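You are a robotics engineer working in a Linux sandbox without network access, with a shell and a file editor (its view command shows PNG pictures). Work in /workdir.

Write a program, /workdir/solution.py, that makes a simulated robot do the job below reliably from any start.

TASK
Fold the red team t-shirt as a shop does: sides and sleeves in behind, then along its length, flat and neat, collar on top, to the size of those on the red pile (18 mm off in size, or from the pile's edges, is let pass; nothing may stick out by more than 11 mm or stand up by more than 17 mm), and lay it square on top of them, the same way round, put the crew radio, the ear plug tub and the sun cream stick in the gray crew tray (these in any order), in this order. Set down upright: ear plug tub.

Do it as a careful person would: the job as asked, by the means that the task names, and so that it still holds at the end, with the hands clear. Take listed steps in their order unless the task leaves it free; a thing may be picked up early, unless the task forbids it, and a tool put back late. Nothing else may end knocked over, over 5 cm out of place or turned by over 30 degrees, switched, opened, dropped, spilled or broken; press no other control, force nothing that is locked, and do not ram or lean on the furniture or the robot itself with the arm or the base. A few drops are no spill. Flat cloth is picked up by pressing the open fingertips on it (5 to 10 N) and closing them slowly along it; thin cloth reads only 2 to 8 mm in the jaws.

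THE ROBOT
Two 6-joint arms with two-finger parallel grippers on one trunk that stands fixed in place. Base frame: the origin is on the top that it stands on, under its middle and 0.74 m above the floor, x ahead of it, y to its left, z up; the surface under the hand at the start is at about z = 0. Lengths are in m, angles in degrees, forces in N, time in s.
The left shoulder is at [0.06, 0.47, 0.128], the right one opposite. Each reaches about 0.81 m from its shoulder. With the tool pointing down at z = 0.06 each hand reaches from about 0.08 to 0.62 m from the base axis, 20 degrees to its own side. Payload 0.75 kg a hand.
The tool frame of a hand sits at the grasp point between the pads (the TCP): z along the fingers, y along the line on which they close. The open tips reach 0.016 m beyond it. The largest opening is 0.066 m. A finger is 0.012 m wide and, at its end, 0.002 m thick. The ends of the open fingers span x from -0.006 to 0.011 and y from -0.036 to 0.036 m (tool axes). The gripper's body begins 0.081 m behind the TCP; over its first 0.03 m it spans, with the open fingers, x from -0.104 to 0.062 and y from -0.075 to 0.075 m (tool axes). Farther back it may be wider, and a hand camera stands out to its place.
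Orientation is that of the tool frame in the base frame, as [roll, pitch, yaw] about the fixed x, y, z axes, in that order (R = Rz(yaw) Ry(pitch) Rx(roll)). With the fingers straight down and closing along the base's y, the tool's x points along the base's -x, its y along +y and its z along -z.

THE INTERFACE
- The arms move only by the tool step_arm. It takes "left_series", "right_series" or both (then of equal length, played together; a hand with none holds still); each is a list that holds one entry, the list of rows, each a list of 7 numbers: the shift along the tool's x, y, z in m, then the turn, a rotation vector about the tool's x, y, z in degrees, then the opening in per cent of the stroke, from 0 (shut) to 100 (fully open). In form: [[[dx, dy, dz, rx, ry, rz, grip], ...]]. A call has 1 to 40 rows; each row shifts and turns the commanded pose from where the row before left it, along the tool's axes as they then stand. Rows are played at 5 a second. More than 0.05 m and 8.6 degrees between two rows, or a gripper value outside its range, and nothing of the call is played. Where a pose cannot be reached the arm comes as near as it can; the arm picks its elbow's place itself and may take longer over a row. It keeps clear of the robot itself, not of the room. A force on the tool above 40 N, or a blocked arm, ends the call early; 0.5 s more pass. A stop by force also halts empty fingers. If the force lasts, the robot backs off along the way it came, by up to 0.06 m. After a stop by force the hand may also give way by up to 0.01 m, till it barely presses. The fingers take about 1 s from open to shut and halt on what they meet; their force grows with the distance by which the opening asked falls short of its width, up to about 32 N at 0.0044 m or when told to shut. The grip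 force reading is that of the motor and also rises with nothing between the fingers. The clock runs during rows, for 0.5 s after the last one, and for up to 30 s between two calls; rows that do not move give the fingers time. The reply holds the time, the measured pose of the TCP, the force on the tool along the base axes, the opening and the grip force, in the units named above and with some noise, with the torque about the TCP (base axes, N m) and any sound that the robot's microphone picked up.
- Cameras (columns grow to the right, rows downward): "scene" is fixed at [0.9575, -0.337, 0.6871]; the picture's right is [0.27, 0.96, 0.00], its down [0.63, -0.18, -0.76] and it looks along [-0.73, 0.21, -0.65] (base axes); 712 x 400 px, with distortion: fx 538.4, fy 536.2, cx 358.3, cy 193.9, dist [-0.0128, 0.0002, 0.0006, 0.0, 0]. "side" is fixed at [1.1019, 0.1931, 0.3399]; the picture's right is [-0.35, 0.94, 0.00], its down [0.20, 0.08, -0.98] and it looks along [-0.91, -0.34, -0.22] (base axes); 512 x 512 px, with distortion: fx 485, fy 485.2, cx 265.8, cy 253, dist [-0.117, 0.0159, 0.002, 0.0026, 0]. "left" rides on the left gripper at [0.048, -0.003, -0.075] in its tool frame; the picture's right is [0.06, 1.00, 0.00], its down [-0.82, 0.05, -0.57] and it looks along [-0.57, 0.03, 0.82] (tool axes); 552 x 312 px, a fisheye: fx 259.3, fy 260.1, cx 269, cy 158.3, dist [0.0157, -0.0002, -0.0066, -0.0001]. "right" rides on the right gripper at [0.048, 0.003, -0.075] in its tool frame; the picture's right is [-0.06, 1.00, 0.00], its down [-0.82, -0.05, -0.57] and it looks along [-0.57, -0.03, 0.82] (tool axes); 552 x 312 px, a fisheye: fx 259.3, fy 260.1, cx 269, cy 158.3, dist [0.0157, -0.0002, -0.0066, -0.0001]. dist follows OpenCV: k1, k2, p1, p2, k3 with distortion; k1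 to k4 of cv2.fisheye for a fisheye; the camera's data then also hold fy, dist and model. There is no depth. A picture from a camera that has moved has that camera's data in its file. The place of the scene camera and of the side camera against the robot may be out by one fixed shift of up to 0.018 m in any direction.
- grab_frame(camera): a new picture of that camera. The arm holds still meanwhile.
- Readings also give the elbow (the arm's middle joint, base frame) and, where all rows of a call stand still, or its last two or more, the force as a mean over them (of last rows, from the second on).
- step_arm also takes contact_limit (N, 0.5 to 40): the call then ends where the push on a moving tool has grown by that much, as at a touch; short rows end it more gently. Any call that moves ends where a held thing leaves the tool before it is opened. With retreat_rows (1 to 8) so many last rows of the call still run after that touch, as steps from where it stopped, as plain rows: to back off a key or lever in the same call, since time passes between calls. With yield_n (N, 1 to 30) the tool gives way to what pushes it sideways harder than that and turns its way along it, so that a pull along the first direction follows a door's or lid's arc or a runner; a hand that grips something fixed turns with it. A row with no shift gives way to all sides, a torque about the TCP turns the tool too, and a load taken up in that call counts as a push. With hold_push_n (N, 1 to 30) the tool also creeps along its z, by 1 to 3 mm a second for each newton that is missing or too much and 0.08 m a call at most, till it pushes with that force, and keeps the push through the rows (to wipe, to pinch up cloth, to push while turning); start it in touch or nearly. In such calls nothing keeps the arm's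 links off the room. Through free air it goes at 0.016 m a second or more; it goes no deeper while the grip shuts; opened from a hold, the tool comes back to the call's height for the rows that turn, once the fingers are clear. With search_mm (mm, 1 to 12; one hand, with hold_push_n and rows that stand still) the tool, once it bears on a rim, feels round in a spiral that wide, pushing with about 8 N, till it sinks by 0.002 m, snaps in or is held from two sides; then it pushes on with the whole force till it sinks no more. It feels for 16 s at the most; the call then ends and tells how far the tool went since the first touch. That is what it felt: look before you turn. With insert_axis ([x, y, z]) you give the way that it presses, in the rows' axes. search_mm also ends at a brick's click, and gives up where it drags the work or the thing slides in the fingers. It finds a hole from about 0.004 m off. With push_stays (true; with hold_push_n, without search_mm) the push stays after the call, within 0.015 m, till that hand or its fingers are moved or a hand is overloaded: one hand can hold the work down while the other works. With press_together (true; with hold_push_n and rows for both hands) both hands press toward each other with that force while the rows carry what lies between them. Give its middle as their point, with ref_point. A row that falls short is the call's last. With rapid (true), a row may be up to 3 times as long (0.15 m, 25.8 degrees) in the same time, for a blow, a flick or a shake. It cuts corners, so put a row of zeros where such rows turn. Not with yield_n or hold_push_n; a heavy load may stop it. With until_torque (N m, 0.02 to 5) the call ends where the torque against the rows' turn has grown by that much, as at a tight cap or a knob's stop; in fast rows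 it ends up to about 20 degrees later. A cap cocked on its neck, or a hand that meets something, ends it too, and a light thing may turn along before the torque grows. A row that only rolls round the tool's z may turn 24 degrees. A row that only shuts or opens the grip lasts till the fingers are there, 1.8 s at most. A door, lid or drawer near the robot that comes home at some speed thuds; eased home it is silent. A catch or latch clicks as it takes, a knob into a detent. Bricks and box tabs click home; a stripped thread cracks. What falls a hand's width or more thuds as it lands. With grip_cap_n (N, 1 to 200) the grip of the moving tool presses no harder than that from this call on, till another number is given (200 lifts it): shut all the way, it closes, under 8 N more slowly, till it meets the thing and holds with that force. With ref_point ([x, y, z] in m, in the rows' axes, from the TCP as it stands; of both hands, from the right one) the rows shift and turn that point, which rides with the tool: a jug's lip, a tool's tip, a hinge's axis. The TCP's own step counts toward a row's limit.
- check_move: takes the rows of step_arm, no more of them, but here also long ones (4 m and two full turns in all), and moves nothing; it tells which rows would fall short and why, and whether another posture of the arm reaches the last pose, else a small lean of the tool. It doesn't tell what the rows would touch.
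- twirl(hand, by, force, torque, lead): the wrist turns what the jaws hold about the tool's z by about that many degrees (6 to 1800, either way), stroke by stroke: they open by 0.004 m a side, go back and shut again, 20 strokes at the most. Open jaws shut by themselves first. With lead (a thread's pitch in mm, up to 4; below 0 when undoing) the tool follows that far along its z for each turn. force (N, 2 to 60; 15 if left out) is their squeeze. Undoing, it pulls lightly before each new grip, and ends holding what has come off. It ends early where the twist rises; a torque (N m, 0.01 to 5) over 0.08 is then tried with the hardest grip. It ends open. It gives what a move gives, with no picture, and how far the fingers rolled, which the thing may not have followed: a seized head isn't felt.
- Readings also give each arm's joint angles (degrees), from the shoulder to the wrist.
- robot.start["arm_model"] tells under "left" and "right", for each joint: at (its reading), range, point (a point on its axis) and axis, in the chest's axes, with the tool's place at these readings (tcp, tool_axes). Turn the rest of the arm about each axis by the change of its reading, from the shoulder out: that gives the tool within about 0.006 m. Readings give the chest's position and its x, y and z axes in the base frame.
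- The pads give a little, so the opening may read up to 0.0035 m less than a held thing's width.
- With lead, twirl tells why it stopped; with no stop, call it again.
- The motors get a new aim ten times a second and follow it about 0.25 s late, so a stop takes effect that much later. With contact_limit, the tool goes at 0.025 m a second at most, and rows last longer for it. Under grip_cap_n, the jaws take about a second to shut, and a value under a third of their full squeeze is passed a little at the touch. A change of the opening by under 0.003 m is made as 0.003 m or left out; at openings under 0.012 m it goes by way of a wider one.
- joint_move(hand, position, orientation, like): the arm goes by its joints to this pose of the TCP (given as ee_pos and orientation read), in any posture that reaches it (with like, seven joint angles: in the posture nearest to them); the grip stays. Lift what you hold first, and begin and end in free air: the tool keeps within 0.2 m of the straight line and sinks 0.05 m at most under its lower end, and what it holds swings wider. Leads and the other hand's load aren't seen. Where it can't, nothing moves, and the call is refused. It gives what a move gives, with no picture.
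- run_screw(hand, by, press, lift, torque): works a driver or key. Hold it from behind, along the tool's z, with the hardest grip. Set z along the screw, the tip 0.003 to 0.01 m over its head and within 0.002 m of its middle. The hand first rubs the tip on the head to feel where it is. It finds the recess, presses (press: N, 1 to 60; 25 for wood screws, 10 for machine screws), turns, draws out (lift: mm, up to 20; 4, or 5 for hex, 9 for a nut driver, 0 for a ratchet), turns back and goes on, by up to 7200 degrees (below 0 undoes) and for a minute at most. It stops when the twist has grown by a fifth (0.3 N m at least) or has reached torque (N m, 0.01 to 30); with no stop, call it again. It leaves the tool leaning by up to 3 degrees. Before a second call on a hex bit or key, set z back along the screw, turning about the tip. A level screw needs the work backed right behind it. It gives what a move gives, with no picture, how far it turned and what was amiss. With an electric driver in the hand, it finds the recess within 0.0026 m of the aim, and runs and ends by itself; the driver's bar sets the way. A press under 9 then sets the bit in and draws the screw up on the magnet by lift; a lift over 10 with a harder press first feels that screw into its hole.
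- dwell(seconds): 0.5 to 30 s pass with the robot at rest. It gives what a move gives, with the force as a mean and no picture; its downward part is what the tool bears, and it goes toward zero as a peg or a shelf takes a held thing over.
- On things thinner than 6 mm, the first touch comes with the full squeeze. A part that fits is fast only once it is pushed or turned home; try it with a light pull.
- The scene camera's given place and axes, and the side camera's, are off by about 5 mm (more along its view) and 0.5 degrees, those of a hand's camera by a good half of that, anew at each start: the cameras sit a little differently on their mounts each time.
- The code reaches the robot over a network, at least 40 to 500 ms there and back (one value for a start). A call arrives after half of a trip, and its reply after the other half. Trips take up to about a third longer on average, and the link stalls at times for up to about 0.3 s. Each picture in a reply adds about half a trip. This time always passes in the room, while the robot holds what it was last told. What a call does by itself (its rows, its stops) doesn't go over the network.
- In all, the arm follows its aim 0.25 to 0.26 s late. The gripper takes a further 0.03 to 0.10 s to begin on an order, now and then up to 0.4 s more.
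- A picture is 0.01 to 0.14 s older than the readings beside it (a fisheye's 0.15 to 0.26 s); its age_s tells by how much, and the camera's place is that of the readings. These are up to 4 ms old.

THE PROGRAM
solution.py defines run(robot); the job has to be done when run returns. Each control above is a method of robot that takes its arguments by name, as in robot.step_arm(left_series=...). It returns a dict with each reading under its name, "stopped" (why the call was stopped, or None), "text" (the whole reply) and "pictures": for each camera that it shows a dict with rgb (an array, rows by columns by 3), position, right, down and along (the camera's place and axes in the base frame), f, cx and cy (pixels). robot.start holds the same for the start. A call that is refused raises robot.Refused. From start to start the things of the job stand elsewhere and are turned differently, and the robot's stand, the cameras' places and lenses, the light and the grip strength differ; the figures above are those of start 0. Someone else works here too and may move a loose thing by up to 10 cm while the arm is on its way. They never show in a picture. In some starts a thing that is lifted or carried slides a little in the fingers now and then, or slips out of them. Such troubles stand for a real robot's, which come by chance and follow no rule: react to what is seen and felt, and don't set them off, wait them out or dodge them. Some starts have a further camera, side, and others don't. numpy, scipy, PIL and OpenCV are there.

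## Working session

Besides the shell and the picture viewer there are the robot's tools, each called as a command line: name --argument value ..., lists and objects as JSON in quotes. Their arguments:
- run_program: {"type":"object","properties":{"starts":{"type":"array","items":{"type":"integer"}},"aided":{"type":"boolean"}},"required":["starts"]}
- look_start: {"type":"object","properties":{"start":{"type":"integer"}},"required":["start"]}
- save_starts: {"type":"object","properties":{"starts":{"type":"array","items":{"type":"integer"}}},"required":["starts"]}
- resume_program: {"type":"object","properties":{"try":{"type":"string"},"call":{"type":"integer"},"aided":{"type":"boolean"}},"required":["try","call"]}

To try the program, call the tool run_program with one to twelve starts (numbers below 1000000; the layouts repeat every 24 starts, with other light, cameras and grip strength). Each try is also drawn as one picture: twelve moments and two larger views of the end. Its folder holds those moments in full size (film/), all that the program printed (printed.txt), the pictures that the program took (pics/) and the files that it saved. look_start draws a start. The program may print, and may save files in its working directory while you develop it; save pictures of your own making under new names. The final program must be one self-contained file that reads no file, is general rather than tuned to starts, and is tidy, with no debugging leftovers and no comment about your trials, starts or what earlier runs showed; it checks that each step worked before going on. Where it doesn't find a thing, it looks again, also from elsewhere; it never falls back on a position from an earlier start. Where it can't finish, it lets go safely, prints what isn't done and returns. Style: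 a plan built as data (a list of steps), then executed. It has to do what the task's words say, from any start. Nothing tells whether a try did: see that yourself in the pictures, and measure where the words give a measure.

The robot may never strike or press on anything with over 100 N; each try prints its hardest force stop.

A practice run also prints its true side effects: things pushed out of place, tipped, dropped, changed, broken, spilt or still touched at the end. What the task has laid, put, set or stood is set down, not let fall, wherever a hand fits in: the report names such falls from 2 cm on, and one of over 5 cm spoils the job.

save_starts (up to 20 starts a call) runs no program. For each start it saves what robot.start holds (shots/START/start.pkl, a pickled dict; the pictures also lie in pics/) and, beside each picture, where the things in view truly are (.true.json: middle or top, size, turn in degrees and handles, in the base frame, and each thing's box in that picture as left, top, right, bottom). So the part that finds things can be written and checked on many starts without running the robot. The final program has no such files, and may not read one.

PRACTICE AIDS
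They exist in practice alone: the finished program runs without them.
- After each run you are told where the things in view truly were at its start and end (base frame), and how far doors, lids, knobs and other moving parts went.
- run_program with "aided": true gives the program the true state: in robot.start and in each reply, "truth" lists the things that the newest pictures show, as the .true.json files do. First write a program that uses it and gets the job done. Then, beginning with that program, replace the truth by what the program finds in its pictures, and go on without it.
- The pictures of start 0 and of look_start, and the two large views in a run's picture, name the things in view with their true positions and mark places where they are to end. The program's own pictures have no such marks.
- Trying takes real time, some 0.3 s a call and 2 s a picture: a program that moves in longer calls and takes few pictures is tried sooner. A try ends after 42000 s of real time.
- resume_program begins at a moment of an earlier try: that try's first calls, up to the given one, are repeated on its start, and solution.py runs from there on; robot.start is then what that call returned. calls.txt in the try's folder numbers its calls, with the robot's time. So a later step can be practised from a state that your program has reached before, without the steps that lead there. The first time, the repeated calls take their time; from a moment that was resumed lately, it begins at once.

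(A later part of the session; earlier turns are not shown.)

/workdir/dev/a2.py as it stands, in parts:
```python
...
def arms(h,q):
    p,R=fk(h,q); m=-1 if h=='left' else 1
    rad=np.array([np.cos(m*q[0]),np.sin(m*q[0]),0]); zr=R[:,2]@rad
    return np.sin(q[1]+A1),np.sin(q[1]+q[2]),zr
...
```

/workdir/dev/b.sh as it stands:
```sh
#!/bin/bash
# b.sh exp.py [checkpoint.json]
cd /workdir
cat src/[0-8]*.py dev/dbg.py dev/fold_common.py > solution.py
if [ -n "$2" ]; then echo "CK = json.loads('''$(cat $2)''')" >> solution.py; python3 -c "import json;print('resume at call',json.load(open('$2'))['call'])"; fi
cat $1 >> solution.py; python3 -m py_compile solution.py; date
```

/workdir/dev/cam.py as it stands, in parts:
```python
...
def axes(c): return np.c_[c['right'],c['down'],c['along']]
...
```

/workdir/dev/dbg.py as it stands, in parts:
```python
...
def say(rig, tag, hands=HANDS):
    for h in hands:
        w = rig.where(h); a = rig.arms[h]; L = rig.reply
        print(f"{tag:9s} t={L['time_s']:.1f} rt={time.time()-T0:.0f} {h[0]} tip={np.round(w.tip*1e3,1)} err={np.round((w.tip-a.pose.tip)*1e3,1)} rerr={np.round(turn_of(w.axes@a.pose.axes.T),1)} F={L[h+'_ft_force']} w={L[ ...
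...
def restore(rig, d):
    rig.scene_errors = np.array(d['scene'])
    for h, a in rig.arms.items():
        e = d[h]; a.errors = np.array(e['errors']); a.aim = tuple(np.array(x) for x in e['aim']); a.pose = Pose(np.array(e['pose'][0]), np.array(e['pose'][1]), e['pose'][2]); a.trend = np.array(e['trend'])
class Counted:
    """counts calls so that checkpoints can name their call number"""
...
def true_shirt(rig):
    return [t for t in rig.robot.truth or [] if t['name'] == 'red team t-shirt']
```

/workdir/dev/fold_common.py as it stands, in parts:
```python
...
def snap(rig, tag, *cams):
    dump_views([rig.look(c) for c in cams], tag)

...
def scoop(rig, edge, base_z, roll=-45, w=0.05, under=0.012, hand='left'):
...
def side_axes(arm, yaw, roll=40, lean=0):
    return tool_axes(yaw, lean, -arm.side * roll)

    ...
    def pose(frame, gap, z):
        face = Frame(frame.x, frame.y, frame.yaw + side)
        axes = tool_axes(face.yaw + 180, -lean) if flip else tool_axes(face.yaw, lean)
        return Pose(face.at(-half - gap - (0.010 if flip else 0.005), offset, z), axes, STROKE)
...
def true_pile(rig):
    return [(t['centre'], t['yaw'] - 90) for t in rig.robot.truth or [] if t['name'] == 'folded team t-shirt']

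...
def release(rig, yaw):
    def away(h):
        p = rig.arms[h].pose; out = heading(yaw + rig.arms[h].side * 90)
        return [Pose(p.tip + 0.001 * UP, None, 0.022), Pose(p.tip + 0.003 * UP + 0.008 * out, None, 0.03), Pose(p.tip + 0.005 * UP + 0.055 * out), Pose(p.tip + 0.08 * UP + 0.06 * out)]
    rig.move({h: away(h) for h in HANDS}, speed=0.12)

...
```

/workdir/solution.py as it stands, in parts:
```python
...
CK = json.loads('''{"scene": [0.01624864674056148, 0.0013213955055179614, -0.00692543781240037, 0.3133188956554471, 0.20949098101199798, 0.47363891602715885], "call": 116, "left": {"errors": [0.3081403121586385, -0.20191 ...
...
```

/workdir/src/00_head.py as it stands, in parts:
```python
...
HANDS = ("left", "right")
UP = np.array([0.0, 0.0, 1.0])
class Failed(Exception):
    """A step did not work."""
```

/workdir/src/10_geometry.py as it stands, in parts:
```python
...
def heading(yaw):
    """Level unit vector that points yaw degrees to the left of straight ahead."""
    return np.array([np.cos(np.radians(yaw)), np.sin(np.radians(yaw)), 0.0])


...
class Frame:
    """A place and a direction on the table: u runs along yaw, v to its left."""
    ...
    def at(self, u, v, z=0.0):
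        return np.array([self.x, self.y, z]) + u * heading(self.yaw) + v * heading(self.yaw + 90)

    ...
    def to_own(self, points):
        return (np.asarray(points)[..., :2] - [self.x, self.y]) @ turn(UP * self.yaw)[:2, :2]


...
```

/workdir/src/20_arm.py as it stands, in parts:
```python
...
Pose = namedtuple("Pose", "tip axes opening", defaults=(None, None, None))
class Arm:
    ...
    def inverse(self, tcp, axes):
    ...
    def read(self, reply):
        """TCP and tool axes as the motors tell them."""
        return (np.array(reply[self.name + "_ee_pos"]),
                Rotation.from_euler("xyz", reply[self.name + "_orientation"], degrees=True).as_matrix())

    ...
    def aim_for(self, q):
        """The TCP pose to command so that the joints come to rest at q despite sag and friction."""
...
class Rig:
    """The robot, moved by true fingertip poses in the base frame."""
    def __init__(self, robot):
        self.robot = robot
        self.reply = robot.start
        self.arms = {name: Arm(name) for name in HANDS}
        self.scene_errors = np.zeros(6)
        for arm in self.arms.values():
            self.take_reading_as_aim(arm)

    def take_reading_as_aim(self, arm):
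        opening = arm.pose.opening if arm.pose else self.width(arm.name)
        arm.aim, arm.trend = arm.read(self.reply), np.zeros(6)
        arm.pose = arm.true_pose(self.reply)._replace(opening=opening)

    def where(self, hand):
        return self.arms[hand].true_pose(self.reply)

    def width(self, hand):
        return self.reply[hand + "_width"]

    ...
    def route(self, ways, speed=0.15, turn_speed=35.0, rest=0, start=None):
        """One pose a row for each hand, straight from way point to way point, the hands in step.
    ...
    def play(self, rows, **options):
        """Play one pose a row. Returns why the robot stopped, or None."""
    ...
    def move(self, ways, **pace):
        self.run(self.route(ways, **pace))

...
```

View /workdir/view/a.png

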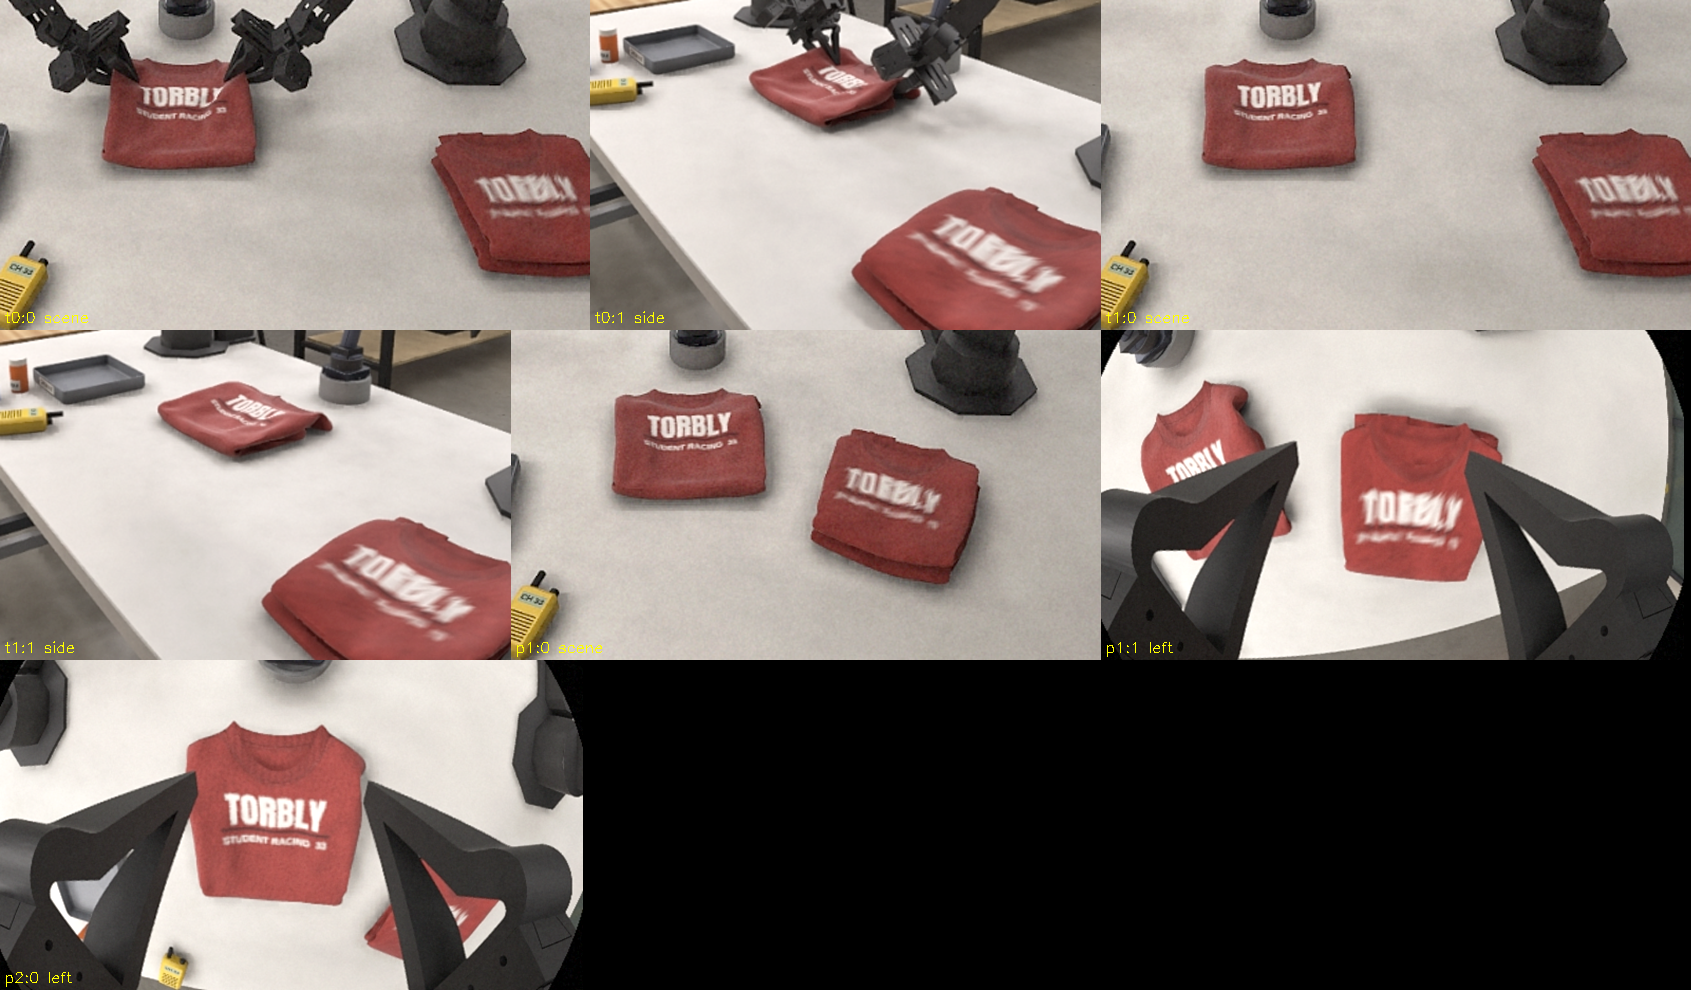

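```bash
cd /workdir && cat > dev/e28.py <<'E'
def run(robot):
    rig = Rig(Counted(robot, CK['call'])); restore(rig, CK)
    frame = Frame(0.180, -0.012, 0); v = 0.11; w = 0.05; roll = 35
    def lower(arm, s, z):
        A = side_axes(arm, frame.yaw, roll)
        return Pose(frame.at(0, arm.side * (v + s), z) - arm.side * A[:, 1] * w / 2, A, w)
    def tell(tag):
        for h, a in rig.arms.items():
            p = rig.where(h); print(tag, h, 'low', np.round(1e3 * (p.tip + a.side * p.axes[:, 1] * w / 2), 1), 'err', np.round(1e3 * (p.tip - a.pose.tip), 1), rig.reply[h + '_ft_force'], np.round(rig.reply[h + '_joint angles']))
    rig.move({h: [lower(a, 0.07, 0.10), lower(a, 0.07, 0.015)] for h, a in rig.arms.items()}, speed=0.2, rest=1); tell('15')
    for z in (0.008, 0.004, 0.001, -0.002, -0.005, 0.001):
        print(rig.play(rig.route({h: [lower(a, 0.07, z)] for h, a in rig.arms.items()}, speed=0.05, rest=1))); tell(f'z {z}')
    for s in (0.055, 0.04, 0.025):
        print(rig.play(rig.route({h: [lower(a, s, 0.001)] for h, a in rig.arms.items()}, speed=0.05))); tell(f's {s}')
E
dev/b.sh dev/e28.py runs/031_start15/ck_p.json
```

```text
resume at call 116
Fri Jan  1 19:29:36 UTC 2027
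```

resume_program --try "031_start15" --call 116 --aided true

```text
start 15: the program ran to its end; ended at 220 s after 10 calls; force stops 1, the hardest at 47 N; side effects: te pile was pushed out of place; picture: runs/033_start15/film.png
truly, at the start (base frame, m): red team t-shirt middle [0.371, 0.05, 0.002], its own corners (two of the hem, then the upper outer ends) [[0.631, -0.132, 0.002], [0.631, 0.232, 0.003], [0.244, 0.324, 0.003], [0.244, -0.224, 0.003]], the middle of its top edge [0.147, 0.05, 0.002], 100% lying open; crew radio middle [0.566, -0.198, 0.015], turned 71.0 degrees; gray crew tray top [0.385, -0.35, 0.004], turned 90.0 degrees; ear plug tub middle [0.586, -0.372, 0.023], turned 115.0 degrees; sun cream stick middle [0.516, -0.395, 0.035], turned 90.0 degrees; folded team t-shirt middle [0.414, 0.472, 0.031], turned 95.0 degrees; folded team t-shirt middle [0.414, 0.466, 0.01], turned 92.0 degrees; gray crew tray middle [0.385, -0.35, 0.015], turned 90.0 degrees
truly, at the end (base frame, m): red team t-shirt middle [0.246, -0.01, 0.013], its own corners (two of the hem, then the upper outer ends) [[0.177, -0.075, 0.001], [0.181, 0.045, 0.002], [0.182, -0.022, 0.013], [0.202, 0.013, 0.014]], the middle of its top edge [0.119, -0.014, 0.002], 31% lying open; crew radio middle [0.566, -0.198, 0.015], turned 71.0 degrees; gray crew tray top [0.385, -0.35, 0.004], turned 90.0 degrees; ear plug tub middle [0.586, -0.372, 0.023], turned 115.0 degrees; sun cream stick middle [0.516, -0.395, 0.035], turned 90.0 degrees; folded team t-shirt middle [0.367, 0.284, 0.031], turned 68.0 degrees; folded team t-shirt middle [0.373, 0.287, 0.01], turned 66.0 degrees; gray crew tray middle [0.385, -0.35, 0.015], turned 90.0 degrees
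15 left low [178.5 168.1  16. ] err [-1.6  0.1  1. ] [1.0, -0.4, 3.8] [ 59.  -5.   0. 144.  56.  23.   7.]
15 right low [ 178.9 -190.9   15.8] err [-1.1  1.1  0.8] [0.9, 0.8, 2.0] [ 55.  -8.   0. 148.  64.  23.   2.]
None
z 0.008 left low [178.7 168.8   9.1] err [-1.3  0.7  1. ] [1.1, -0.5, 2.8] [ 59.  -4.   0. 144.  60.  22.   4.]
z 0.008 right low [ 179.6 -190.5    8.7] err [-0.5  1.5  0.7] [0.8, 0.0, 2.1] [ 55.  -7.   0. 148.  69.  22.  -3.]
None
z 0.004 left low [179.7 168.3   4.7] err [-0.3  0.3  0.7] [1.1, 0.3, 2.8] [ 59.  -3.   0. 144.  62.  21.   1.]
z 0.004 right low [ 179.5 -190.3    5.1] err [-0.5  1.7  1.2] [0.6, 0.2, 2.5] [ 55.  -6.   0. 148.  71.  22.  -5.]
None
z 0.001 left low [178.7 169.1   1.3] err [-1.4  1.1  0.3] [-0.2, -0.5, 3.4] [ 59.  -3.   0. 145.  66.  21.  -2.]
z 0.001 right low [ 180.9 -190.5    2.1] err [0.9 1.5 1.1] [1.6, -0.4, 2.7] [ 55.  -5.   0. 148.  73.  21.  -7.]
None
z -0.002 left low [178.9 168.5  -0.6] err [-1.   0.6  1.5] [-0.9, 5.1, 9.9] [ 59.  -2.   0. 145.  67.  21.  -4.]
z -0.002 right low [ 180.8 -190.3    1.7] err [1.  1.6 3.9] [-3.2, -10.9, 17.7] [ 55.  -5.   0. 148.  76.  21.  -9.]
stopped in row 2 (right hand): the force on the tool passed its limit at 47 N (the readings are from after the stop); the commanded pose is now the measured one
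z -0.005 left low [178.9 168.8  -0.7] err [0. 0. 0.] [1.3, -0.2, 2.0] [ 59.  -2.   0. 145.  68.  21.  -4.]
z -0.005 right low [ 180.9 -190.5    1.9] err [0. 0. 0.] [0.3, 1.8, 0.5] [ 55.  -5.   0. 149.  77.  21. -10.]
None
z 0.001 left low [181.2 165.3   7.2] err [ 1.1 -2.5  6.4] [-0.2, -1.2, -4.0] [ 59.  -3.   0. 144.  65.  22.  -1.]
z 0.001 right low [ 180.9 -190.3    2. ] err [0.9 1.6 1.1] [-0.9, 0.1, -1.6] [ 55.  -5.   0. 148.  74.  21.  -8.]
None
s 0.055 left low [182.4 150.4   5.8] err [ 2.2 -2.4  5.1] [-1.4, 4.5, 0.1] [ 60.  -1.   0. 141.  64.  21.   1.]
s 0.055 right low [ 181.1 -174.8    4.4] err [1.1 2.  3.6] [-1.1, -4.6, 1.9] [ 57.  -4.   0. 146.  73.  20.  -5.]
None
s 0.04 left low [180.9 135.6   6.7] err [ 0.8 -2.2  6. ] [-2.7, 4.7, -0.1] [ 62.   1.   0. 139.  62.  20.   4.]
s 0.04 right low [ 180.7 -160.5    4.6] err [0.7 1.4 3.8] [-1.6, -5.8, 0.7] [ 59.  -2.   0. 143.  73.  19.  -3.]
None
s 0.025 left low [182.  120.6   6. ] err [ 1.9 -2.1  5.3] [-1.2, 4.4, 0.4] [ 63.   3.   0. 136.  61.  20.   7.]
s 0.025 right low [ 180.6 -144.6    5.1] err [0.5 2.2 4.3] [-1.4, -4.9, 1.3] [ 61.   0.   0. 141.  71.  18.   0.]
```

```bash
cd /workdir; R=$(ls runs | tail -1); grep -v None runs/$R/printed.txt | cut -c1-200
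```

```text
15 left low [178.5 168.1  16. ] err [-1.6  0.1  1. ] [1.0, -0.4, 3.8] [ 59.  -5.   0. 144.  56.  23.   7.]
15 right low [ 178.9 -190.9   15.8] err [-1.1  1.1  0.8] [0.9, 0.8, 2.0] [ 55.  -8.   0. 148.  64.  23.   2.]
z 0.008 left low [178.7 168.8   9.1] err [-1.3  0.7  1. ] [1.1, -0.5, 2.8] [ 59.  -4.   0. 144.  60.  22.   4.]
z 0.008 right low [ 179.6 -190.5    8.7] err [-0.5  1.5  0.7] [0.8, 0.0, 2.1] [ 55.  -7.   0. 148.  69.  22.  -3.]
z 0.004 left low [179.7 168.3   4.7] err [-0.3  0.3  0.7] [1.1, 0.3, 2.8] [ 59.  -3.   0. 144.  62.  21.   1.]
z 0.004 right low [ 179.5 -190.3    5.1] err [-0.5  1.7  1.2] [0.6, 0.2, 2.5] [ 55.  -6.   0. 148.  71.  22.  -5.]
z 0.001 left low [178.7 169.1   1.3] err [-1.4  1.1  0.3] [-0.2, -0.5, 3.4] [ 59.  -3.   0. 145.  66.  21.  -2.]
z 0.001 right low [ 180.9 -190.5    2.1] err [0.9 1.5 1.1] [1.6, -0.4, 2.7] [ 55.  -5.   0. 148.  73.  21.  -7.]
z -0.002 left low [178.9 168.5  -0.6] err [-1.   0.6  1.5] [-0.9, 5.1, 9.9] [ 59.  -2.   0. 145.  67.  21.  -4.]
z -0.002 right low [ 180.8 -190.3    1.7] err [1.  1.6 3.9] [-3.2, -10.9, 17.7] [ 55.  -5.   0. 148.  76.  21.  -9.]
stopped in row 2 (right hand): the force on the tool passed its limit at 47 N (the readings are from after the stop); the commanded pose is now the measured one
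z -0.005 left low [178.9 168.8  -0.7] err [0. 0. 0.] [1.3, -0.2, 2.0] [ 59.  -2.   0. 145.  68.  21.  -4.]
z -0.005 right low [ 180.9 -190.5    1.9] err [0. 0. 0.] [0.3, 1.8, 0.5] [ 55.  -5.   0. 149.  77.  21. -10.]
z 0.001 left low [181.2 165.3   7.2] err [ 1.1 -2.5  6.4] [-0.2, -1.2, -4.0] [ 59.  -3.   0. 144.  65.  22.  -1.]
z 0.001 right low [ 180.9 -190.3    2. ] err [0.9 1.6 1.1] [-0.9, 0.1, -1.6] [ 55.  -5.   0. 148.  74.  21.  -8.]
s 0.055 left low [182.4 150.4   5.8] err [ 2.2 -2.4  5.1] [-1.4, 4.5, 0.1] [ 60.  -1.   0. 141.  64.  21.   1.]
s 0.055 right low [ 181.1 -174.8    4.4] err [1.1 2.  3.6] [-1.1, -4.6, 1.9] [ 57.  -4.   0. 146.  73.  20.  -5.]
s 0.04 left low [180.9 135.6   6.7] err [ 0.8 -2.2  6. ] [-2.7, 4.7, -0.1] [ 62.   1.   0. 139.  62.  20.   4.]
s 0.04 right low [ 180.7 -160.5    4.6] err [0.7 1.4 3.8] [-1.6, -5.8, 0.7] [ 59.  -2.   0. 143.  73.  19.  -3.]
s 0.025 left low [182.  120.6   6. ] err [ 1.9 -2.1  5.3] [-1.2, 4.4, 0.4] [ 63.   3.   0. 136.  61.  20.   7.]
s 0.025 right low [ 180.6 -144.6    5.1] err [0.5 2.2 4.3] [-1.4, -4.9, 1.3] [ 61.   0.   0. 141.  71.  18.   0.]
```

```bash
cd /workdir
cat >> dev/fold_common.py <<'E'

def feel_table(rig, hands, step=0.002):
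    sunk, free = dict.fromkeys(hands, 0.0), set(hands)
    for _ in range(7):
        before = {hand: rig.where(hand).tip[2] for hand in free}
        rig.move({hand: [Pose(rig.arms[hand].pose.tip - step * UP)] for hand in free}, rest=1)
        for hand, z in before.items():
            moved = z - rig.where(hand).tip[2]
            print('feel', hand, round(moved * 1e3, 1), rig.reply[hand + '_ft_force'])
            if moved < 0.4 * step:
                free.remove(hand)
                sunk[hand] += max(moved, 0)
            else:
                sunk[hand] += step
        if not free:
            return sunk
    raise Failed("the table is not to be felt")

def side_scoop(rig, frame, v=0.1075, under=0.02, w=0.05, roll=35, outside=0.025):
    def lower(arm, s, z):
        A = side_axes(arm, frame.yaw, roll)
        return Pose(frame.at(0, arm.side * (v + s), z) - arm.side * A[:, 1] * w / 2, A, w)
    rig.move({h: [lower(a, outside + 0.01, 0.10), lower(a, outside, 0.02), lower(a, outside, 0.003)] for h, a in rig.arms.items()}, speed=0.2, rest=2)
    sunk = feel_table(rig, HANDS); print('sunk', sunk)
    rows = rig.route({h: [lower(a, -under, 0.003 - sunk[h] - 0.001)] for h, a in rig.arms.items()}, speed=0.08)
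    for h in rows:
        p = rows[h][-1]
        rows[h] += [p._replace(opening=o) for o in [0.042, 0.034, 0.026, 0.018]]
        rows[h] += [p._replace(opening=0, tip=p.tip + 0.0002 * (-1) ** i * UP) for i in range(4)]
    rig.run(rows)
    say(rig, 'closed')
    return {h: frame.to_own(rig.where(h).tip) for h in HANDS}
E
cat > dev/go.sh <<'E'
#!/bin/bash
# go.sh cols H items... : show the newest run
cd /workdir; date; R=$(ls runs | tail -1 | cut -c1-3); rm -f view/a.png; python3 dev/sv.py $R a "$@"
E
chmod +x dev/go.sh; dev/b.sh dev/e27.py runs/031_start15/ck_p.json
```

```text
resume at call 116
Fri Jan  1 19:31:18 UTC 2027
```

resume_program --try "031_start15" --call 116 --aided true

```text
start 15: the program crashed; ended at 214 s after 5 calls; force stops 1, the hardest at 40 N; side effects: te pile was pushed out of place; te shirt is still touched; picture: runs/034_start15/film.png
truly, at the start (base frame, m): red team t-shirt middle [0.371, 0.05, 0.002], its own corners (two of the hem, then the upper outer ends) [[0.631, -0.132, 0.002], [0.631, 0.232, 0.003], [0.244, 0.324, 0.003], [0.244, -0.224, 0.003]], the middle of its top edge [0.147, 0.05, 0.002], 100% lying open; crew radio middle [0.566, -0.198, 0.015], turned 71.0 degrees; gray crew tray top [0.385, -0.35, 0.004], turned 90.0 degrees; ear plug tub middle [0.586, -0.372, 0.023], turned 115.0 degrees; sun cream stick middle [0.516, -0.395, 0.035], turned 90.0 degrees; folded team t-shirt middle [0.414, 0.472, 0.031], turned 95.0 degrees; folded team t-shirt middle [0.414, 0.466, 0.01], turned 92.0 degrees; gray crew tray middle [0.385, -0.35, 0.015], turned 90.0 degrees
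truly, at the end (base frame, m): red team t-shirt middle [0.246, -0.009, 0.013], its own corners (two of the hem, then the upper outer ends) [[0.177, -0.075, 0.001], [0.181, 0.045, 0.002], [0.182, -0.022, 0.013], [0.202, 0.013, 0.014]], the middle of its top edge [0.119, -0.014, 0.002], 31% lying open; crew radio middle [0.566, -0.198, 0.015], turned 71.0 degrees; gray crew tray top [0.385, -0.35, 0.004], turned 90.0 degrees; ear plug tub middle [0.586, -0.372, 0.023], turned 115.0 degrees; sun cream stick middle [0.516, -0.395, 0.035], turned 90.0 degrees; folded team t-shirt middle [0.367, 0.284, 0.031], turned 68.0 degrees; folded team t-shirt middle [0.373, 0.287, 0.01], turned 66.0 degrees; gray crew tray middle [0.385, -0.35, 0.015], turned 90.0 degrees
feel right 1.5 [1.3, -0.3, 4.4]
feel left 1.2 [1.7, -0.6, 2.7]
feel right -0.2 [-1.1, -8.1, 12.0]
feel left 2.0 [1.3, 0.2, 2.8]
feel left 0.4 [0.7, 3.3, 6.4]
sunk {'left': np.float64(0.0044438836008548616), 'right': 0.002}
Traceback (most recent call last):
  File "solution.py", line 750, in run
    held = side_scoop(rig, end, v=0.11, under=0.016, roll=35, outside=0.025); print(held)
  File "solution.py", line 743, in side_scoop
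    rig.run(rows)
    ~~~~~~~^^^^^^
  File "solution.py", line 253, in run
    raise Failed(f"the move ended early: {stopped}")
<run_path>.Failed: the move ended early: stopped in row 3 (right hand): the force on the tool passed its limit at 40 N (the readings are from after the stop); the commanded pose is now the measured one
```

```bash
cd /workdir && B=0.18,0.56,0.08,0.48 CR=0.25 dev/go.sh 5 330 t1 t2 t3 t4 p1:1; head -20 runs/$(ls runs | tail -1)/printed.txt | cut -c1-160
```

```text
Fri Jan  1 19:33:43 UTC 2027
feel right 1.5 [1.3, -0.3, 4.4]
feel left 1.2 [1.7, -0.6, 2.7]
feel right -0.2 [-1.1, -8.1, 12.0]
feel left 2.0 [1.3, 0.2, 2.8]
feel left 0.4 [0.7, 3.3, 6.4]
sunk {'left': np.float64(0.0044438836008548616), 'right': 0.002}
Traceback (most recent call last):
  File "solution.py", line 750, in run
    held = side_scoop(rig, end, v=0.11, under=0.016, roll=35, outside=0.025); print(held)
  File "solution.py", line 743, in side_scoop
    rig.run(rows)
    ~~~~~~~^^^^^^
  File "solution.py", line 253, in run
    raise Failed(f"the move ended early: {stopped}")
<run_path>.Failed: the move ended early: stopped in row 3 (right hand): the force on the tool passed its limit at 40 N (the readings are from after the stop); tTraceback (most recent call last):
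  File "/workdir/dev/sv.py", line 11, in <module>
    p=it.split(':'); vs=pickle.load(open(f'{d}/{p[0]}.pkl','rb'))
                                    ~~~~^^^^^^^^^^^^^^^^^^^^^^^^
FileNotFoundError: [Errno 2] No such file or directory: 'runs/034_start15/t1.pkl'
```

View /workdir/view/a.png

```text
The path /workdir/view/a.png does not exist. Please provide a valid path.
```

```bash
cd /workdir
python3 - <<'E'
s=open('dev/fold_common.py').read()
s=s.replace("""    rows = rig.route({h: [lower(a, -under, 0.003 - sunk[h] - 0.001)] for h, a in rig.arms.items()}, speed=0.08)
    for h in rows:
        p = rows[h][-1]
        rows[h] += [p._replace(opening=o) for o in [0.042, 0.034, 0.026, 0.018]]
""","""    rig.move({h: [lower(a, s, 0.003 - sunk[h] + clear) for s in (outside - 0.004, -under)] for h, a in rig.arms.items()}, speed=0.08)
    for h, a in rig.arms.items():
        p = rig.where(h); print('slid', h, 'low', np.round(1e3 * (p.tip + a.side * p.axes[:, 1] * w / 2), 1), 'table', round(1e3 * table[h], 1), rig.reply[h + '_ft_force'])
    rows = {}
    for h in HANDS:
        p = rig.arms[h].pose
        rows[h] = [p._replace(opening=o, tip=p.tip - 0.0007 * i * UP) for i, o in enumerate([0.042, 0.034, 0.026, 0.018], 1)]
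        p = rows[h][-1]
""").replace("roll=35, outside=0.025):","roll=35, outside=0.025, clear=0.0012):").replace("print('sunk', sunk)","print('sunk', sunk)\n    table = {h: (rig.where(h).tip + a.side * rig.where(h).axes[:, 1] * w / 2)[2] for h, a in rig.arms.items()}")
open('dev/fold_common.py','w').write(s)
E
sed -i 's/under=0.016, roll=35/under=0.016, roll=43/' dev/e27.py; dev/b.sh dev/e27.py runs/031_start15/ck_p.json
```

```text
resume at call 116
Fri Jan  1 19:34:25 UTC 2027
```

resume_program --try "031_start15" --call 116 --aided true

```text
start 15: the program crashed; ended at 214 s after 5 calls; force stops 1, the hardest at 40 N; side effects: te pile was pushed out of place; te shirt is still touched; picture: runs/035_start15/film.png
truly, at the start (base frame, m): red team t-shirt middle [0.371, 0.05, 0.002], its own corners (two of the hem, then the upper outer ends) [[0.631, -0.132, 0.002], [0.631, 0.232, 0.003], [0.244, 0.324, 0.003], [0.244, -0.224, 0.003]], the middle of its top edge [0.147, 0.05, 0.002], 100% lying open; crew radio middle [0.566, -0.198, 0.015], turned 71.0 degrees; gray crew tray top [0.385, -0.35, 0.004], turned 90.0 degrees; ear plug tub middle [0.586, -0.372, 0.023], turned 115.0 degrees; sun cream stick middle [0.516, -0.395, 0.035], turned 90.0 degrees; folded team t-shirt middle [0.414, 0.472, 0.031], turned 95.0 degrees; folded team t-shirt middle [0.414, 0.466, 0.01], turned 92.0 degrees; gray crew tray middle [0.385, -0.35, 0.015], turned 90.0 degrees
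truly, at the end (base frame, m): red team t-shirt middle [0.246, -0.009, 0.013], its own corners (two of the hem, then the upper outer ends) [[0.177, -0.075, 0.001], [0.181, 0.045, 0.002], [0.182, -0.022, 0.013], [0.202, 0.013, 0.014]], the middle of its top edge [0.119, -0.014, 0.002], 31% lying open; crew radio middle [0.566, -0.198, 0.015], turned 71.0 degrees; gray crew tray top [0.385, -0.35, 0.004], turned 90.0 degrees; ear plug tub middle [0.586, -0.372, 0.023], turned 115.0 degrees; sun cream stick middle [0.516, -0.395, 0.035], turned 90.0 degrees; folded team t-shirt middle [0.367, 0.284, 0.031], turned 68.0 degrees; folded team t-shirt middle [0.373, 0.287, 0.01], turned 66.0 degrees; gray crew tray middle [0.385, -0.35, 0.015], turned 90.0 degrees
feel right 1.3 [0.0, -1.2, 5.4]
feel left 2.3 [0.4, 0.2, 2.0]
feel right 0.1 [-2.4, -7.8, 12.7]
feel left 1.3 [-0.4, 2.2, 5.8]
feel left 0.0 [-1.3, 3.6, 8.8]
sunk {'left': np.float64(0.004046779588259459), 'right': np.float64(0.0020872401142674624)}
Traceback (most recent call last):
  File "solution.py", line 755, in run
    held = side_scoop(rig, end, v=0.11, under=0.016, roll=43, outside=0.025); print(held)
  File "solution.py", line 739, in side_scoop
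    rig.move({h: [lower(a, s, 0.003 - sunk[h] + clear) for s in (outside - 0.004, -under)] for h, a in rig.arms.items()}, speed=0.08)
    ~~~~~~~~^^^^^^^^^^^^^^^^^^^^^^^^^^^^^^^^^^^^^^^^^^^^^^^^^^^^^^^^^^^^^^^^^^^^^^^^^^^^^^^^^^^^^^^^^^^^^^^^^^^^^^^^^^^^^^^^^^^^^^^^^
  File "solution.py", line 256, in move
    self.run(self.route(ways, **pace))
    ~~~~~~~~^^^^^^^^^^^^^^^^^^^^^^^^^^
  File "solution.py", line 253, in run
    raise Failed(f"the move ended early: {stopped}")
<run_path>.Failed: the move ended early: stopped in row 4 (right hand): the force on the tool passed its limit at 40 N (the readings are from after the stop); the commanded pose is now the measured one
```

```bash
cd /workdir && B=0.18,0.56,0.08,0.48 CR=0.25 dev/go.sh 5 330 t1 t2 t3 t4 p1:1; head -14 runs/$(ls runs | tail -1)/printed.txt | cut -c1-160
```

```text
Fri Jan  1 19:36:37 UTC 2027
feel right 1.3 [0.0, -1.2, 5.4]
feel left 2.3 [0.4, 0.2, 2.0]
feel right 0.1 [-2.4, -7.8, 12.7]
feel left 1.3 [-0.4, 2.2, 5.8]
feel left 0.0 [-1.3, 3.6, 8.8]
sunk {'left': np.float64(0.004046779588259459), 'right': np.float64(0.0020872401142674624)}
Traceback (most recent call last):
  File "solution.py", line 755, in run
    held = side_scoop(rig, end, v=0.11, under=0.016, roll=43, outside=0.025); print(held)
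  File "solution.py", line 739, in side_scoopTraceback (most recent call last):
  File "/workdir/dev/sv.py", line 11, in <module>
    p=it.split(':'); vs=pickle.load(open(f'{d}/{p[0]}.pkl','rb'))
                                    ~~~~^^^^^^^^^^^^^^^^^^^^^^^^
FileNotFoundError: [Errno 2] No such file or directory: 'runs/035_start15/t1.pkl'
```

View /workdir/view/a.png

```text
The path /workdir/view/a.png does not exist. Please provide a valid path.
```

```bash
cd /workdir && python3 - <<'E'
s=open('dev/fold_common.py').read()
s=s.replace("clear=0.0012):","clear=0.003):")
s=s.replace("""    rig.move({h: [lower(a, s, 0.003 - sunk[h] + clear) for s in (outside - 0.004, -under)] for h, a in rig.arms.items()}, speed=0.08)
""","""    rig.move({h: [lower(a, s, 0.003 - sunk[h] + clear + dz) for s, dz in ((outside + 0.003, 0.005), (outside - 0.008, 0.002), (outside - 0.018, 0), (-under, 0))] for h, a in rig.arms.items()}, speed=0.055)
""").replace("p.tip - 0.0007 * i * UP","p.tip - 0.0012 * i * UP")
open('dev/fold_common.py','w').write(s)
s=open('src/20_arm.py').read()
s=s.replace("""        arm.aim, arm.trend = arm.read(self.reply), np.zeros(6)
""","""        arm.trend = np.zeros(6)
        arm.aim = arm.aim_for(arm.inverse(*arm.read(self.reply)))
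""").replace("take_reading_as_aim","resume_from_reading")
open('src/20_arm.py','w').write(s)
E
dev/b.sh dev/e27.py runs/031_start15/ck_p.json
```

```text
resume at call 116
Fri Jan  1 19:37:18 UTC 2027
```

resume_program --try "031_start15" --call 116 --aided true

```text
start 15: the program ran to its end; ended at 239 s after 22 calls; force stops 0; side effects: te pile was pushed out of place; picture: runs/036_start15/film.png
truly, at the start (base frame, m): red team t-shirt middle [0.371, 0.05, 0.002], its own corners (two of the hem, then the upper outer ends) [[0.631, -0.132, 0.002], [0.631, 0.232, 0.003], [0.244, 0.324, 0.003], [0.244, -0.224, 0.003]], the middle of its top edge [0.147, 0.05, 0.002], 100% lying open; crew radio middle [0.566, -0.198, 0.015], turned 71.0 degrees; gray crew tray top [0.385, -0.35, 0.004], turned 90.0 degrees; ear plug tub middle [0.586, -0.372, 0.023], turned 115.0 degrees; sun cream stick middle [0.516, -0.395, 0.035], turned 90.0 degrees; folded team t-shirt middle [0.414, 0.472, 0.031], turned 95.0 degrees; folded team t-shirt middle [0.414, 0.466, 0.01], turned 92.0 degrees; gray crew tray middle [0.385, -0.35, 0.015], turned 90.0 degrees
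truly, at the end (base frame, m): red team t-shirt middle [0.362, 0.284, 0.057], its own corners (two of the hem, then the upper outer ends) [[0.268, 0.241, 0.043], [0.341, 0.38, 0.043], [0.32, 0.297, 0.055], [0.333, 0.308, 0.055]], the middle of its top edge [0.253, 0.332, 0.041], 30% lying open; crew radio middle [0.566, -0.198, 0.015], turned 71.0 degrees; gray crew tray top [0.385, -0.35, 0.004], turned 90.0 degrees; ear plug tub middle [0.586, -0.372, 0.023], turned 115.0 degrees; sun cream stick middle [0.516, -0.395, 0.035], turned 90.0 degrees; folded team t-shirt middle [0.367, 0.284, 0.031], turned 69.0 degrees; gray crew tray middle [0.385, -0.35, 0.015], turned 90.0 degrees; folded team t-shirt middle [0.373, 0.287, 0.01], turned 66.0 degrees
feel left 1.2 [0.3, 0.1, 2.1]
feel right 1.6 [0.3, -0.4, 4.4]
feel left 1.7 [-0.1, 1.4, 5.2]
feel right 0.1 [-1.5, -7.5, 12.9]
feel left 0.2 [-1.2, 2.6, 8.8]
sunk {'left': np.float64(0.004152653651836782), 'right': np.float64(0.0020834467590803967)}
slid left low [181.   83.1   3.4] table 0.4 [-1.2, 6.2, 1.5]
slid right low [ 180.9 -105.2    5.1] table 1.8 [-2.3, -4.9, 1.4]
closed    t=217.1 rt=122 l tip=[178.9  65.1  13.8] err=[-1.1  1.4 -0.1] rerr=[ 0.1 -0.   0.1] F=[-0.1, -0.6, 3.3] w=0.0063 g=14.6
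closed    t=217.1 rt=122 r tip=[178.7 -86.   17.2] err=[-1.3  1.7  1.2] rerr=[0.3 0.  0.1] F=[-1.1, -0.6, 3.1] w=0.0099 g=21.4
{'left': array([-0.0011,  0.0771]), 'right': array([-0.0013, -0.074 ])}
up        t=221.9 rt=223 l tip=[487.  320.6 245.6] err=[-0.7 -1.  -0.4] rerr=[0.3 0.4 0.2] F=[-8.9, -1.7, -2.8] w=0.0061 g=15.2
up        t=221.9 rt=223 r tip=[425.8 179.1 250. ] err=[-0.5  2.1  4. ] rerr=[0.4 0.1 0.1] F=[1.9, 2.6, 2.7] w=0.0093 g=19.5
up [array([  0.,  28.,   0.,  58.,  47., 113., -11.]), array([58., 45.,  0., 36., 12., 36., 81.])]
down      t=228.1 rt=365 l tip=[347.7 380.9  57.5] err=[-0.1 -0.1  1.5] rerr=[ 0.2  0.3 -0. ] F=[-0.3, -0.1, 2.4] w=0.0061 g=14.2
down      t=228.1 rt=365 r tip=[287.  238.2  60.9] err=[0.6 1.8 4.9] rerr=[ 0.3 -0.2 -0.1] F=[0.8, 1.5, 3.5] w=0.0093 g=20.4
down [array([-10.,  16.,   0., 117.,  38.,  85., -50.]), array([ 73.,  56.,   0.,  43.,  -8.,  32., 105.])]
p1 [([0.367, 0.284, 0.031], -21.0), ([0.373, 0.287, 0.01], -24.0)]
[{'name': 'red team t-shirt', 'centre': [0.362, 0.284, 0.057], 'corners': [[0.307, 0.418, 0.041], [0.222, 0.233, 0.044], [0.41, 0.142, 0.056], [0.503, 0.343, 0.057]], 'top_z': 0.093, 'own_corners': [[0.268, 0.241, 0.043], [0.341, 0.38, 0.043], [0.32, 0.297, 0.055], [0.333, 0.308, 0.055]], 'lies_open': 0.3, 'neck': [0.253, 0.332, 0.041]}]
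checkpoint t call 138
```

```bash
cd /workdir && B=0.18,0.56,0.08,0.48 CR=0.25 dev/go.sh 5 330 t1 t2 t3 t4 p1:1; head -12 runs/$(ls runs | tail -1)/printed.txt | cut -c1-160
```

```text
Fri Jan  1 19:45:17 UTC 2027
feel left 1.2 [0.3, 0.1, 2.1]
feel right 1.6 [0.3, -0.4, 4.4]
feel left 1.7 [-0.1, 1.4, 5.2]
feel right 0.1 [-1.5, -7.5, 12.9]
feel left 0.2 [-1.2, 2.6, 8.8]
sunk {'left': np.float64(0.004152653651836782), 'right': np.float64(0.0020834467590803967)}
slid left low [181.   83.1   3.4] table 0.4 [-1.2, 6.2, 1.5]
slid right low [ 180.9 -105.2    5.1] table 1.8 [-2.3, -4.9, 1.4]
closed    t=217.1 rt=122 l tip=[178.9  65.1  13.8] err=[-1.1  1.4 -0.1] rerr=[ 0.1 -0.   0.1] F=[-0.1, -0.6, 3.3] w=0.0063 g=14.6
closed    t=217.1 rt=122 r tip=[178.7 -86.   17.2] err=[-1.3  1.7  1.2] rerr=[0.3 0.  0.1] F=[-1.1, -0.6, 3.1] w=0.0099 g=21.4
{'left': array([-0.0011,  0.0771]), 'right': array([-0.0013, -0.074 ])}
up        t=221.9 rt=223 l tip=[487.  320.6 245.6] err=[-0.7 -1.  -0.4] rerr=[0.3 0.4 0.2] F=[-8.9, -1.7, -2.8] w=0.0061 g=15.2
```

View /workdir/view/a.png

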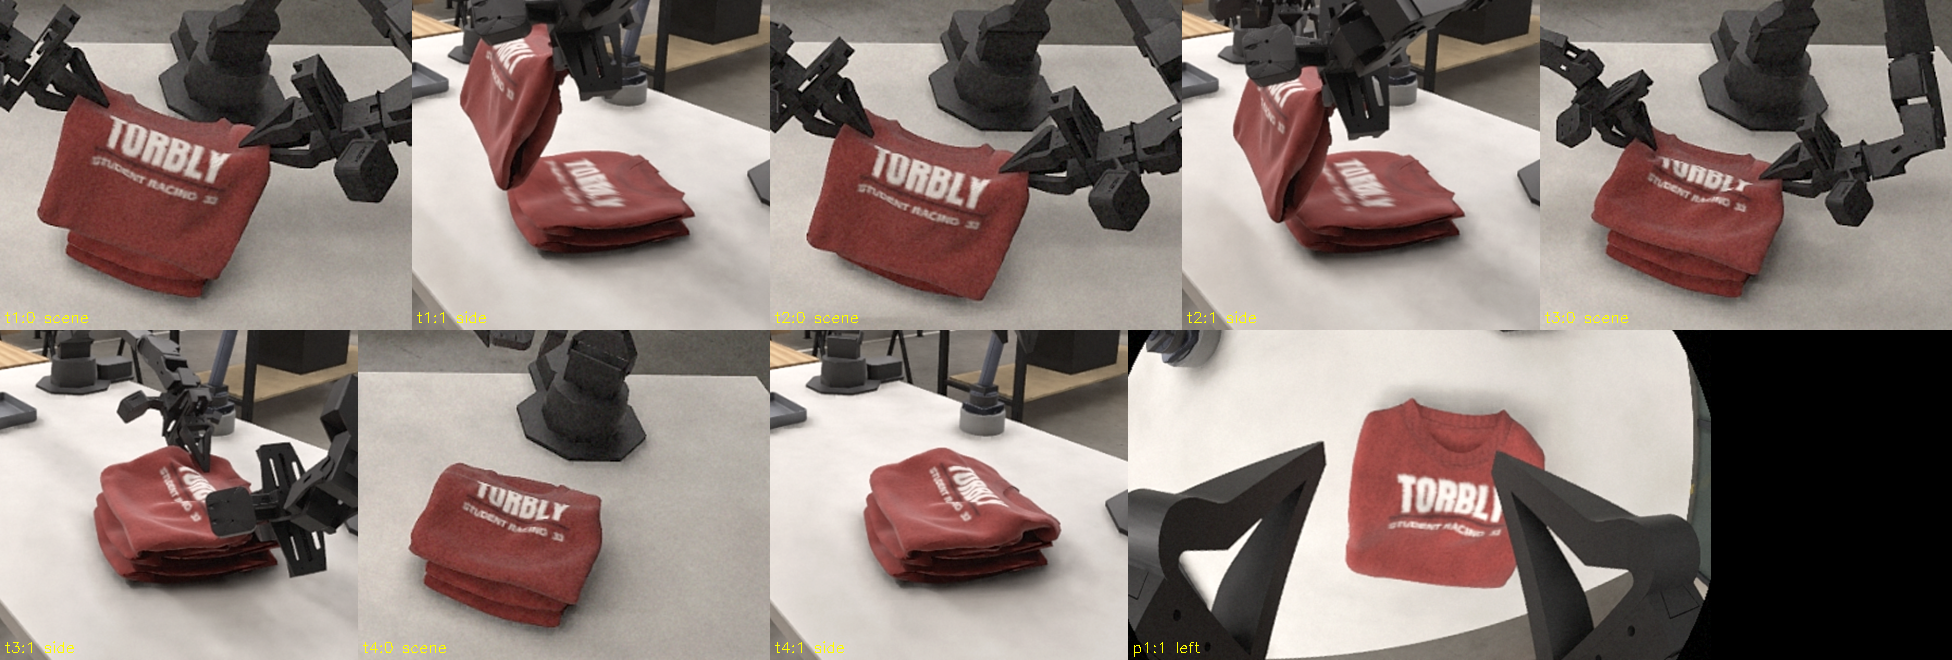

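```bash
cd /workdir
tail -n 23 runs/036_start15/calls.txt | tr '\n' ';'
cat >> dev/dbg.py <<'E'
def resync(robot, call, opening=None):
    rig = Rig(Counted(robot, call)); restore(rig, CK)
    for a in rig.arms.values():
        a.pose = a.pose._replace(opening=rig.width(a.name) if opening is None else opening); rig.resume_from_reading(a)
    return rig
def in_frame(rig, F):
    t = true_shirt(rig)[0]; r = lambda p: np.round(np.r_[F.to_own(np.array(p)), p[2]] * 1e3).astype(int).tolist()
    print('TRUE corners', sorted(r(p) for p in t['corners']), 'own', [r(p) for p in t['own_corners']], 'neck', r(t['neck']), 'top', t['top_z'], 'centre', r(t['centre']))
E
cat > dev/e29.py <<'E'
def run(robot):
    rig = resync(robot, 130, 0)
    pile = Frame(0.367, 0.284, -22)
    for i in range(3):
        rig.move({h: [Pose(a.pose.tip - 0.012 * heading(-23))] for h, a in rig.arms.items()}, speed=0.06)
        snap(rig, f't{i}', 'side'); in_frame(rig, pile)
    release(rig, pile.yaw)
    snap(rig, 't4', 'scene', 'side'); in_frame(rig, pile); print(true_pile(rig))
E
dev/b.sh dev/e29.py runs/031_start15/ck_p.json
```

```text
116 205.2 s step_arm;117 208.8 s step_arm;118 209.9 s step_arm;119 211.1 s step_arm;120 212.4 s step_arm;121 214.7 s step_arm;122 217.1 s step_arm;123 221.9 s step_arm;124 222.2 s grab_frame;125 222.7 s grab_frame;126 224.2 s step_arm;127 224.5 s grab_frame;128 224.9 s grab_frame;129 228.1 s step_arm;130 228.4 s grab_frame;131 228.8 s grab_frame;132 231.4 s step_arm;133 234.8 s step_arm;134 237.7 s step_arm;135 237.9 s grab_frame;136 238.4 s grab_frame;137 238.8 s grab_frame;138 239.2 s grab_frame;resume at call 116
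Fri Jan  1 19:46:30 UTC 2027
```

resume_program --try "036_start15" --call 130 --aided true

```text
start 15: the program ran to its end; ended at 236 s after 9 calls; force stops 0; side effects: te pile was pushed out of place; picture: runs/037_start15/film.png
truly, at the start (base frame, m): red team t-shirt middle [0.371, 0.05, 0.002], its own corners (two of the hem, then the upper outer ends) [[0.631, -0.132, 0.002], [0.631, 0.232, 0.003], [0.244, 0.324, 0.003], [0.244, -0.224, 0.003]], the middle of its top edge [0.147, 0.05, 0.002], 100% lying open; crew radio middle [0.566, -0.198, 0.015], turned 71.0 degrees; gray crew tray top [0.385, -0.35, 0.004], turned 90.0 degrees; ear plug tub middle [0.586, -0.372, 0.023], turned 115.0 degrees; sun cream stick middle [0.516, -0.395, 0.035], turned 90.0 degrees; folded team t-shirt middle [0.414, 0.472, 0.031], turned 95.0 degrees; folded team t-shirt middle [0.414, 0.466, 0.01], turned 92.0 degrees; gray crew tray middle [0.385, -0.35, 0.015], turned 90.0 degrees
truly, at the end (base frame, m): red team t-shirt middle [0.344, 0.291, 0.055], its own corners (two of the hem, then the upper outer ends) [[0.248, 0.25, 0.043], [0.324, 0.384, 0.043], [0.298, 0.304, 0.058], [0.317, 0.314, 0.059]], the middle of its top edge [0.237, 0.331, 0.013], 30% lying open; crew radio middle [0.566, -0.198, 0.015], turned 71.0 degrees; gray crew tray top [0.385, -0.35, 0.004], turned 90.0 degrees; ear plug tub middle [0.586, -0.372, 0.023], turned 115.0 degrees; sun cream stick middle [0.516, -0.395, 0.035], turned 90.0 degrees; folded team t-shirt middle [0.364, 0.283, 0.031], turned 69.0 degrees; folded team t-shirt middle [0.37, 0.287, 0.01], turned 67.0 degrees
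TRUE corners [[-119, -95, 60], [-115, 102, 42], [84, -122, 50], [101, 107, 59]] own [[-75, -74, 42], [-66, 79, 42], [-51, -4, 54], [-43, 11, 54]] neck [-127, 0, 35] top 0.094 centre [-8, 0, 56]
TRUE corners [[-127, -94, 59], [-127, 102, 42], [83, -120, 58], [94, 107, 53]] own [[-83, -73, 42], [-69, 78, 42], [-59, -3, 55], [-48, 12, 55]] neck [-134, 1, 29] top 0.091 centre [-14, 1, 56]
TRUE corners [[-140, 102, 43], [-139, -95, 60], [80, -113, 64], [82, 113, 54]] own [[-95, -73, 42], [-74, 79, 42], [-70, -3, 57], [-56, 12, 58]] neck [-147, 0, 27] top 0.086 centre [-23, 1, 56]
TRUE corners [[-138, 107, 33], [-133, -112, 34], [79, 112, 53], [81, -116, 59]] own [[-98, -76, 43], [-77, 77, 43], [-71, -7, 58], [-58, 9, 59]] neck [-138, -5, 13] top 0.079 centre [-24, -2, 55]
[([0.364, 0.283, 0.031], -21.0), ([0.37, 0.287, 0.01], -23.0)]
```

```bash
cd /workdir && B=0.18,0.56,0.1,0.46 CR=0.12 dev/go.sh 3 330 t0 t1 t2 t4
```

```text
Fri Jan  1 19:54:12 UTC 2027
```

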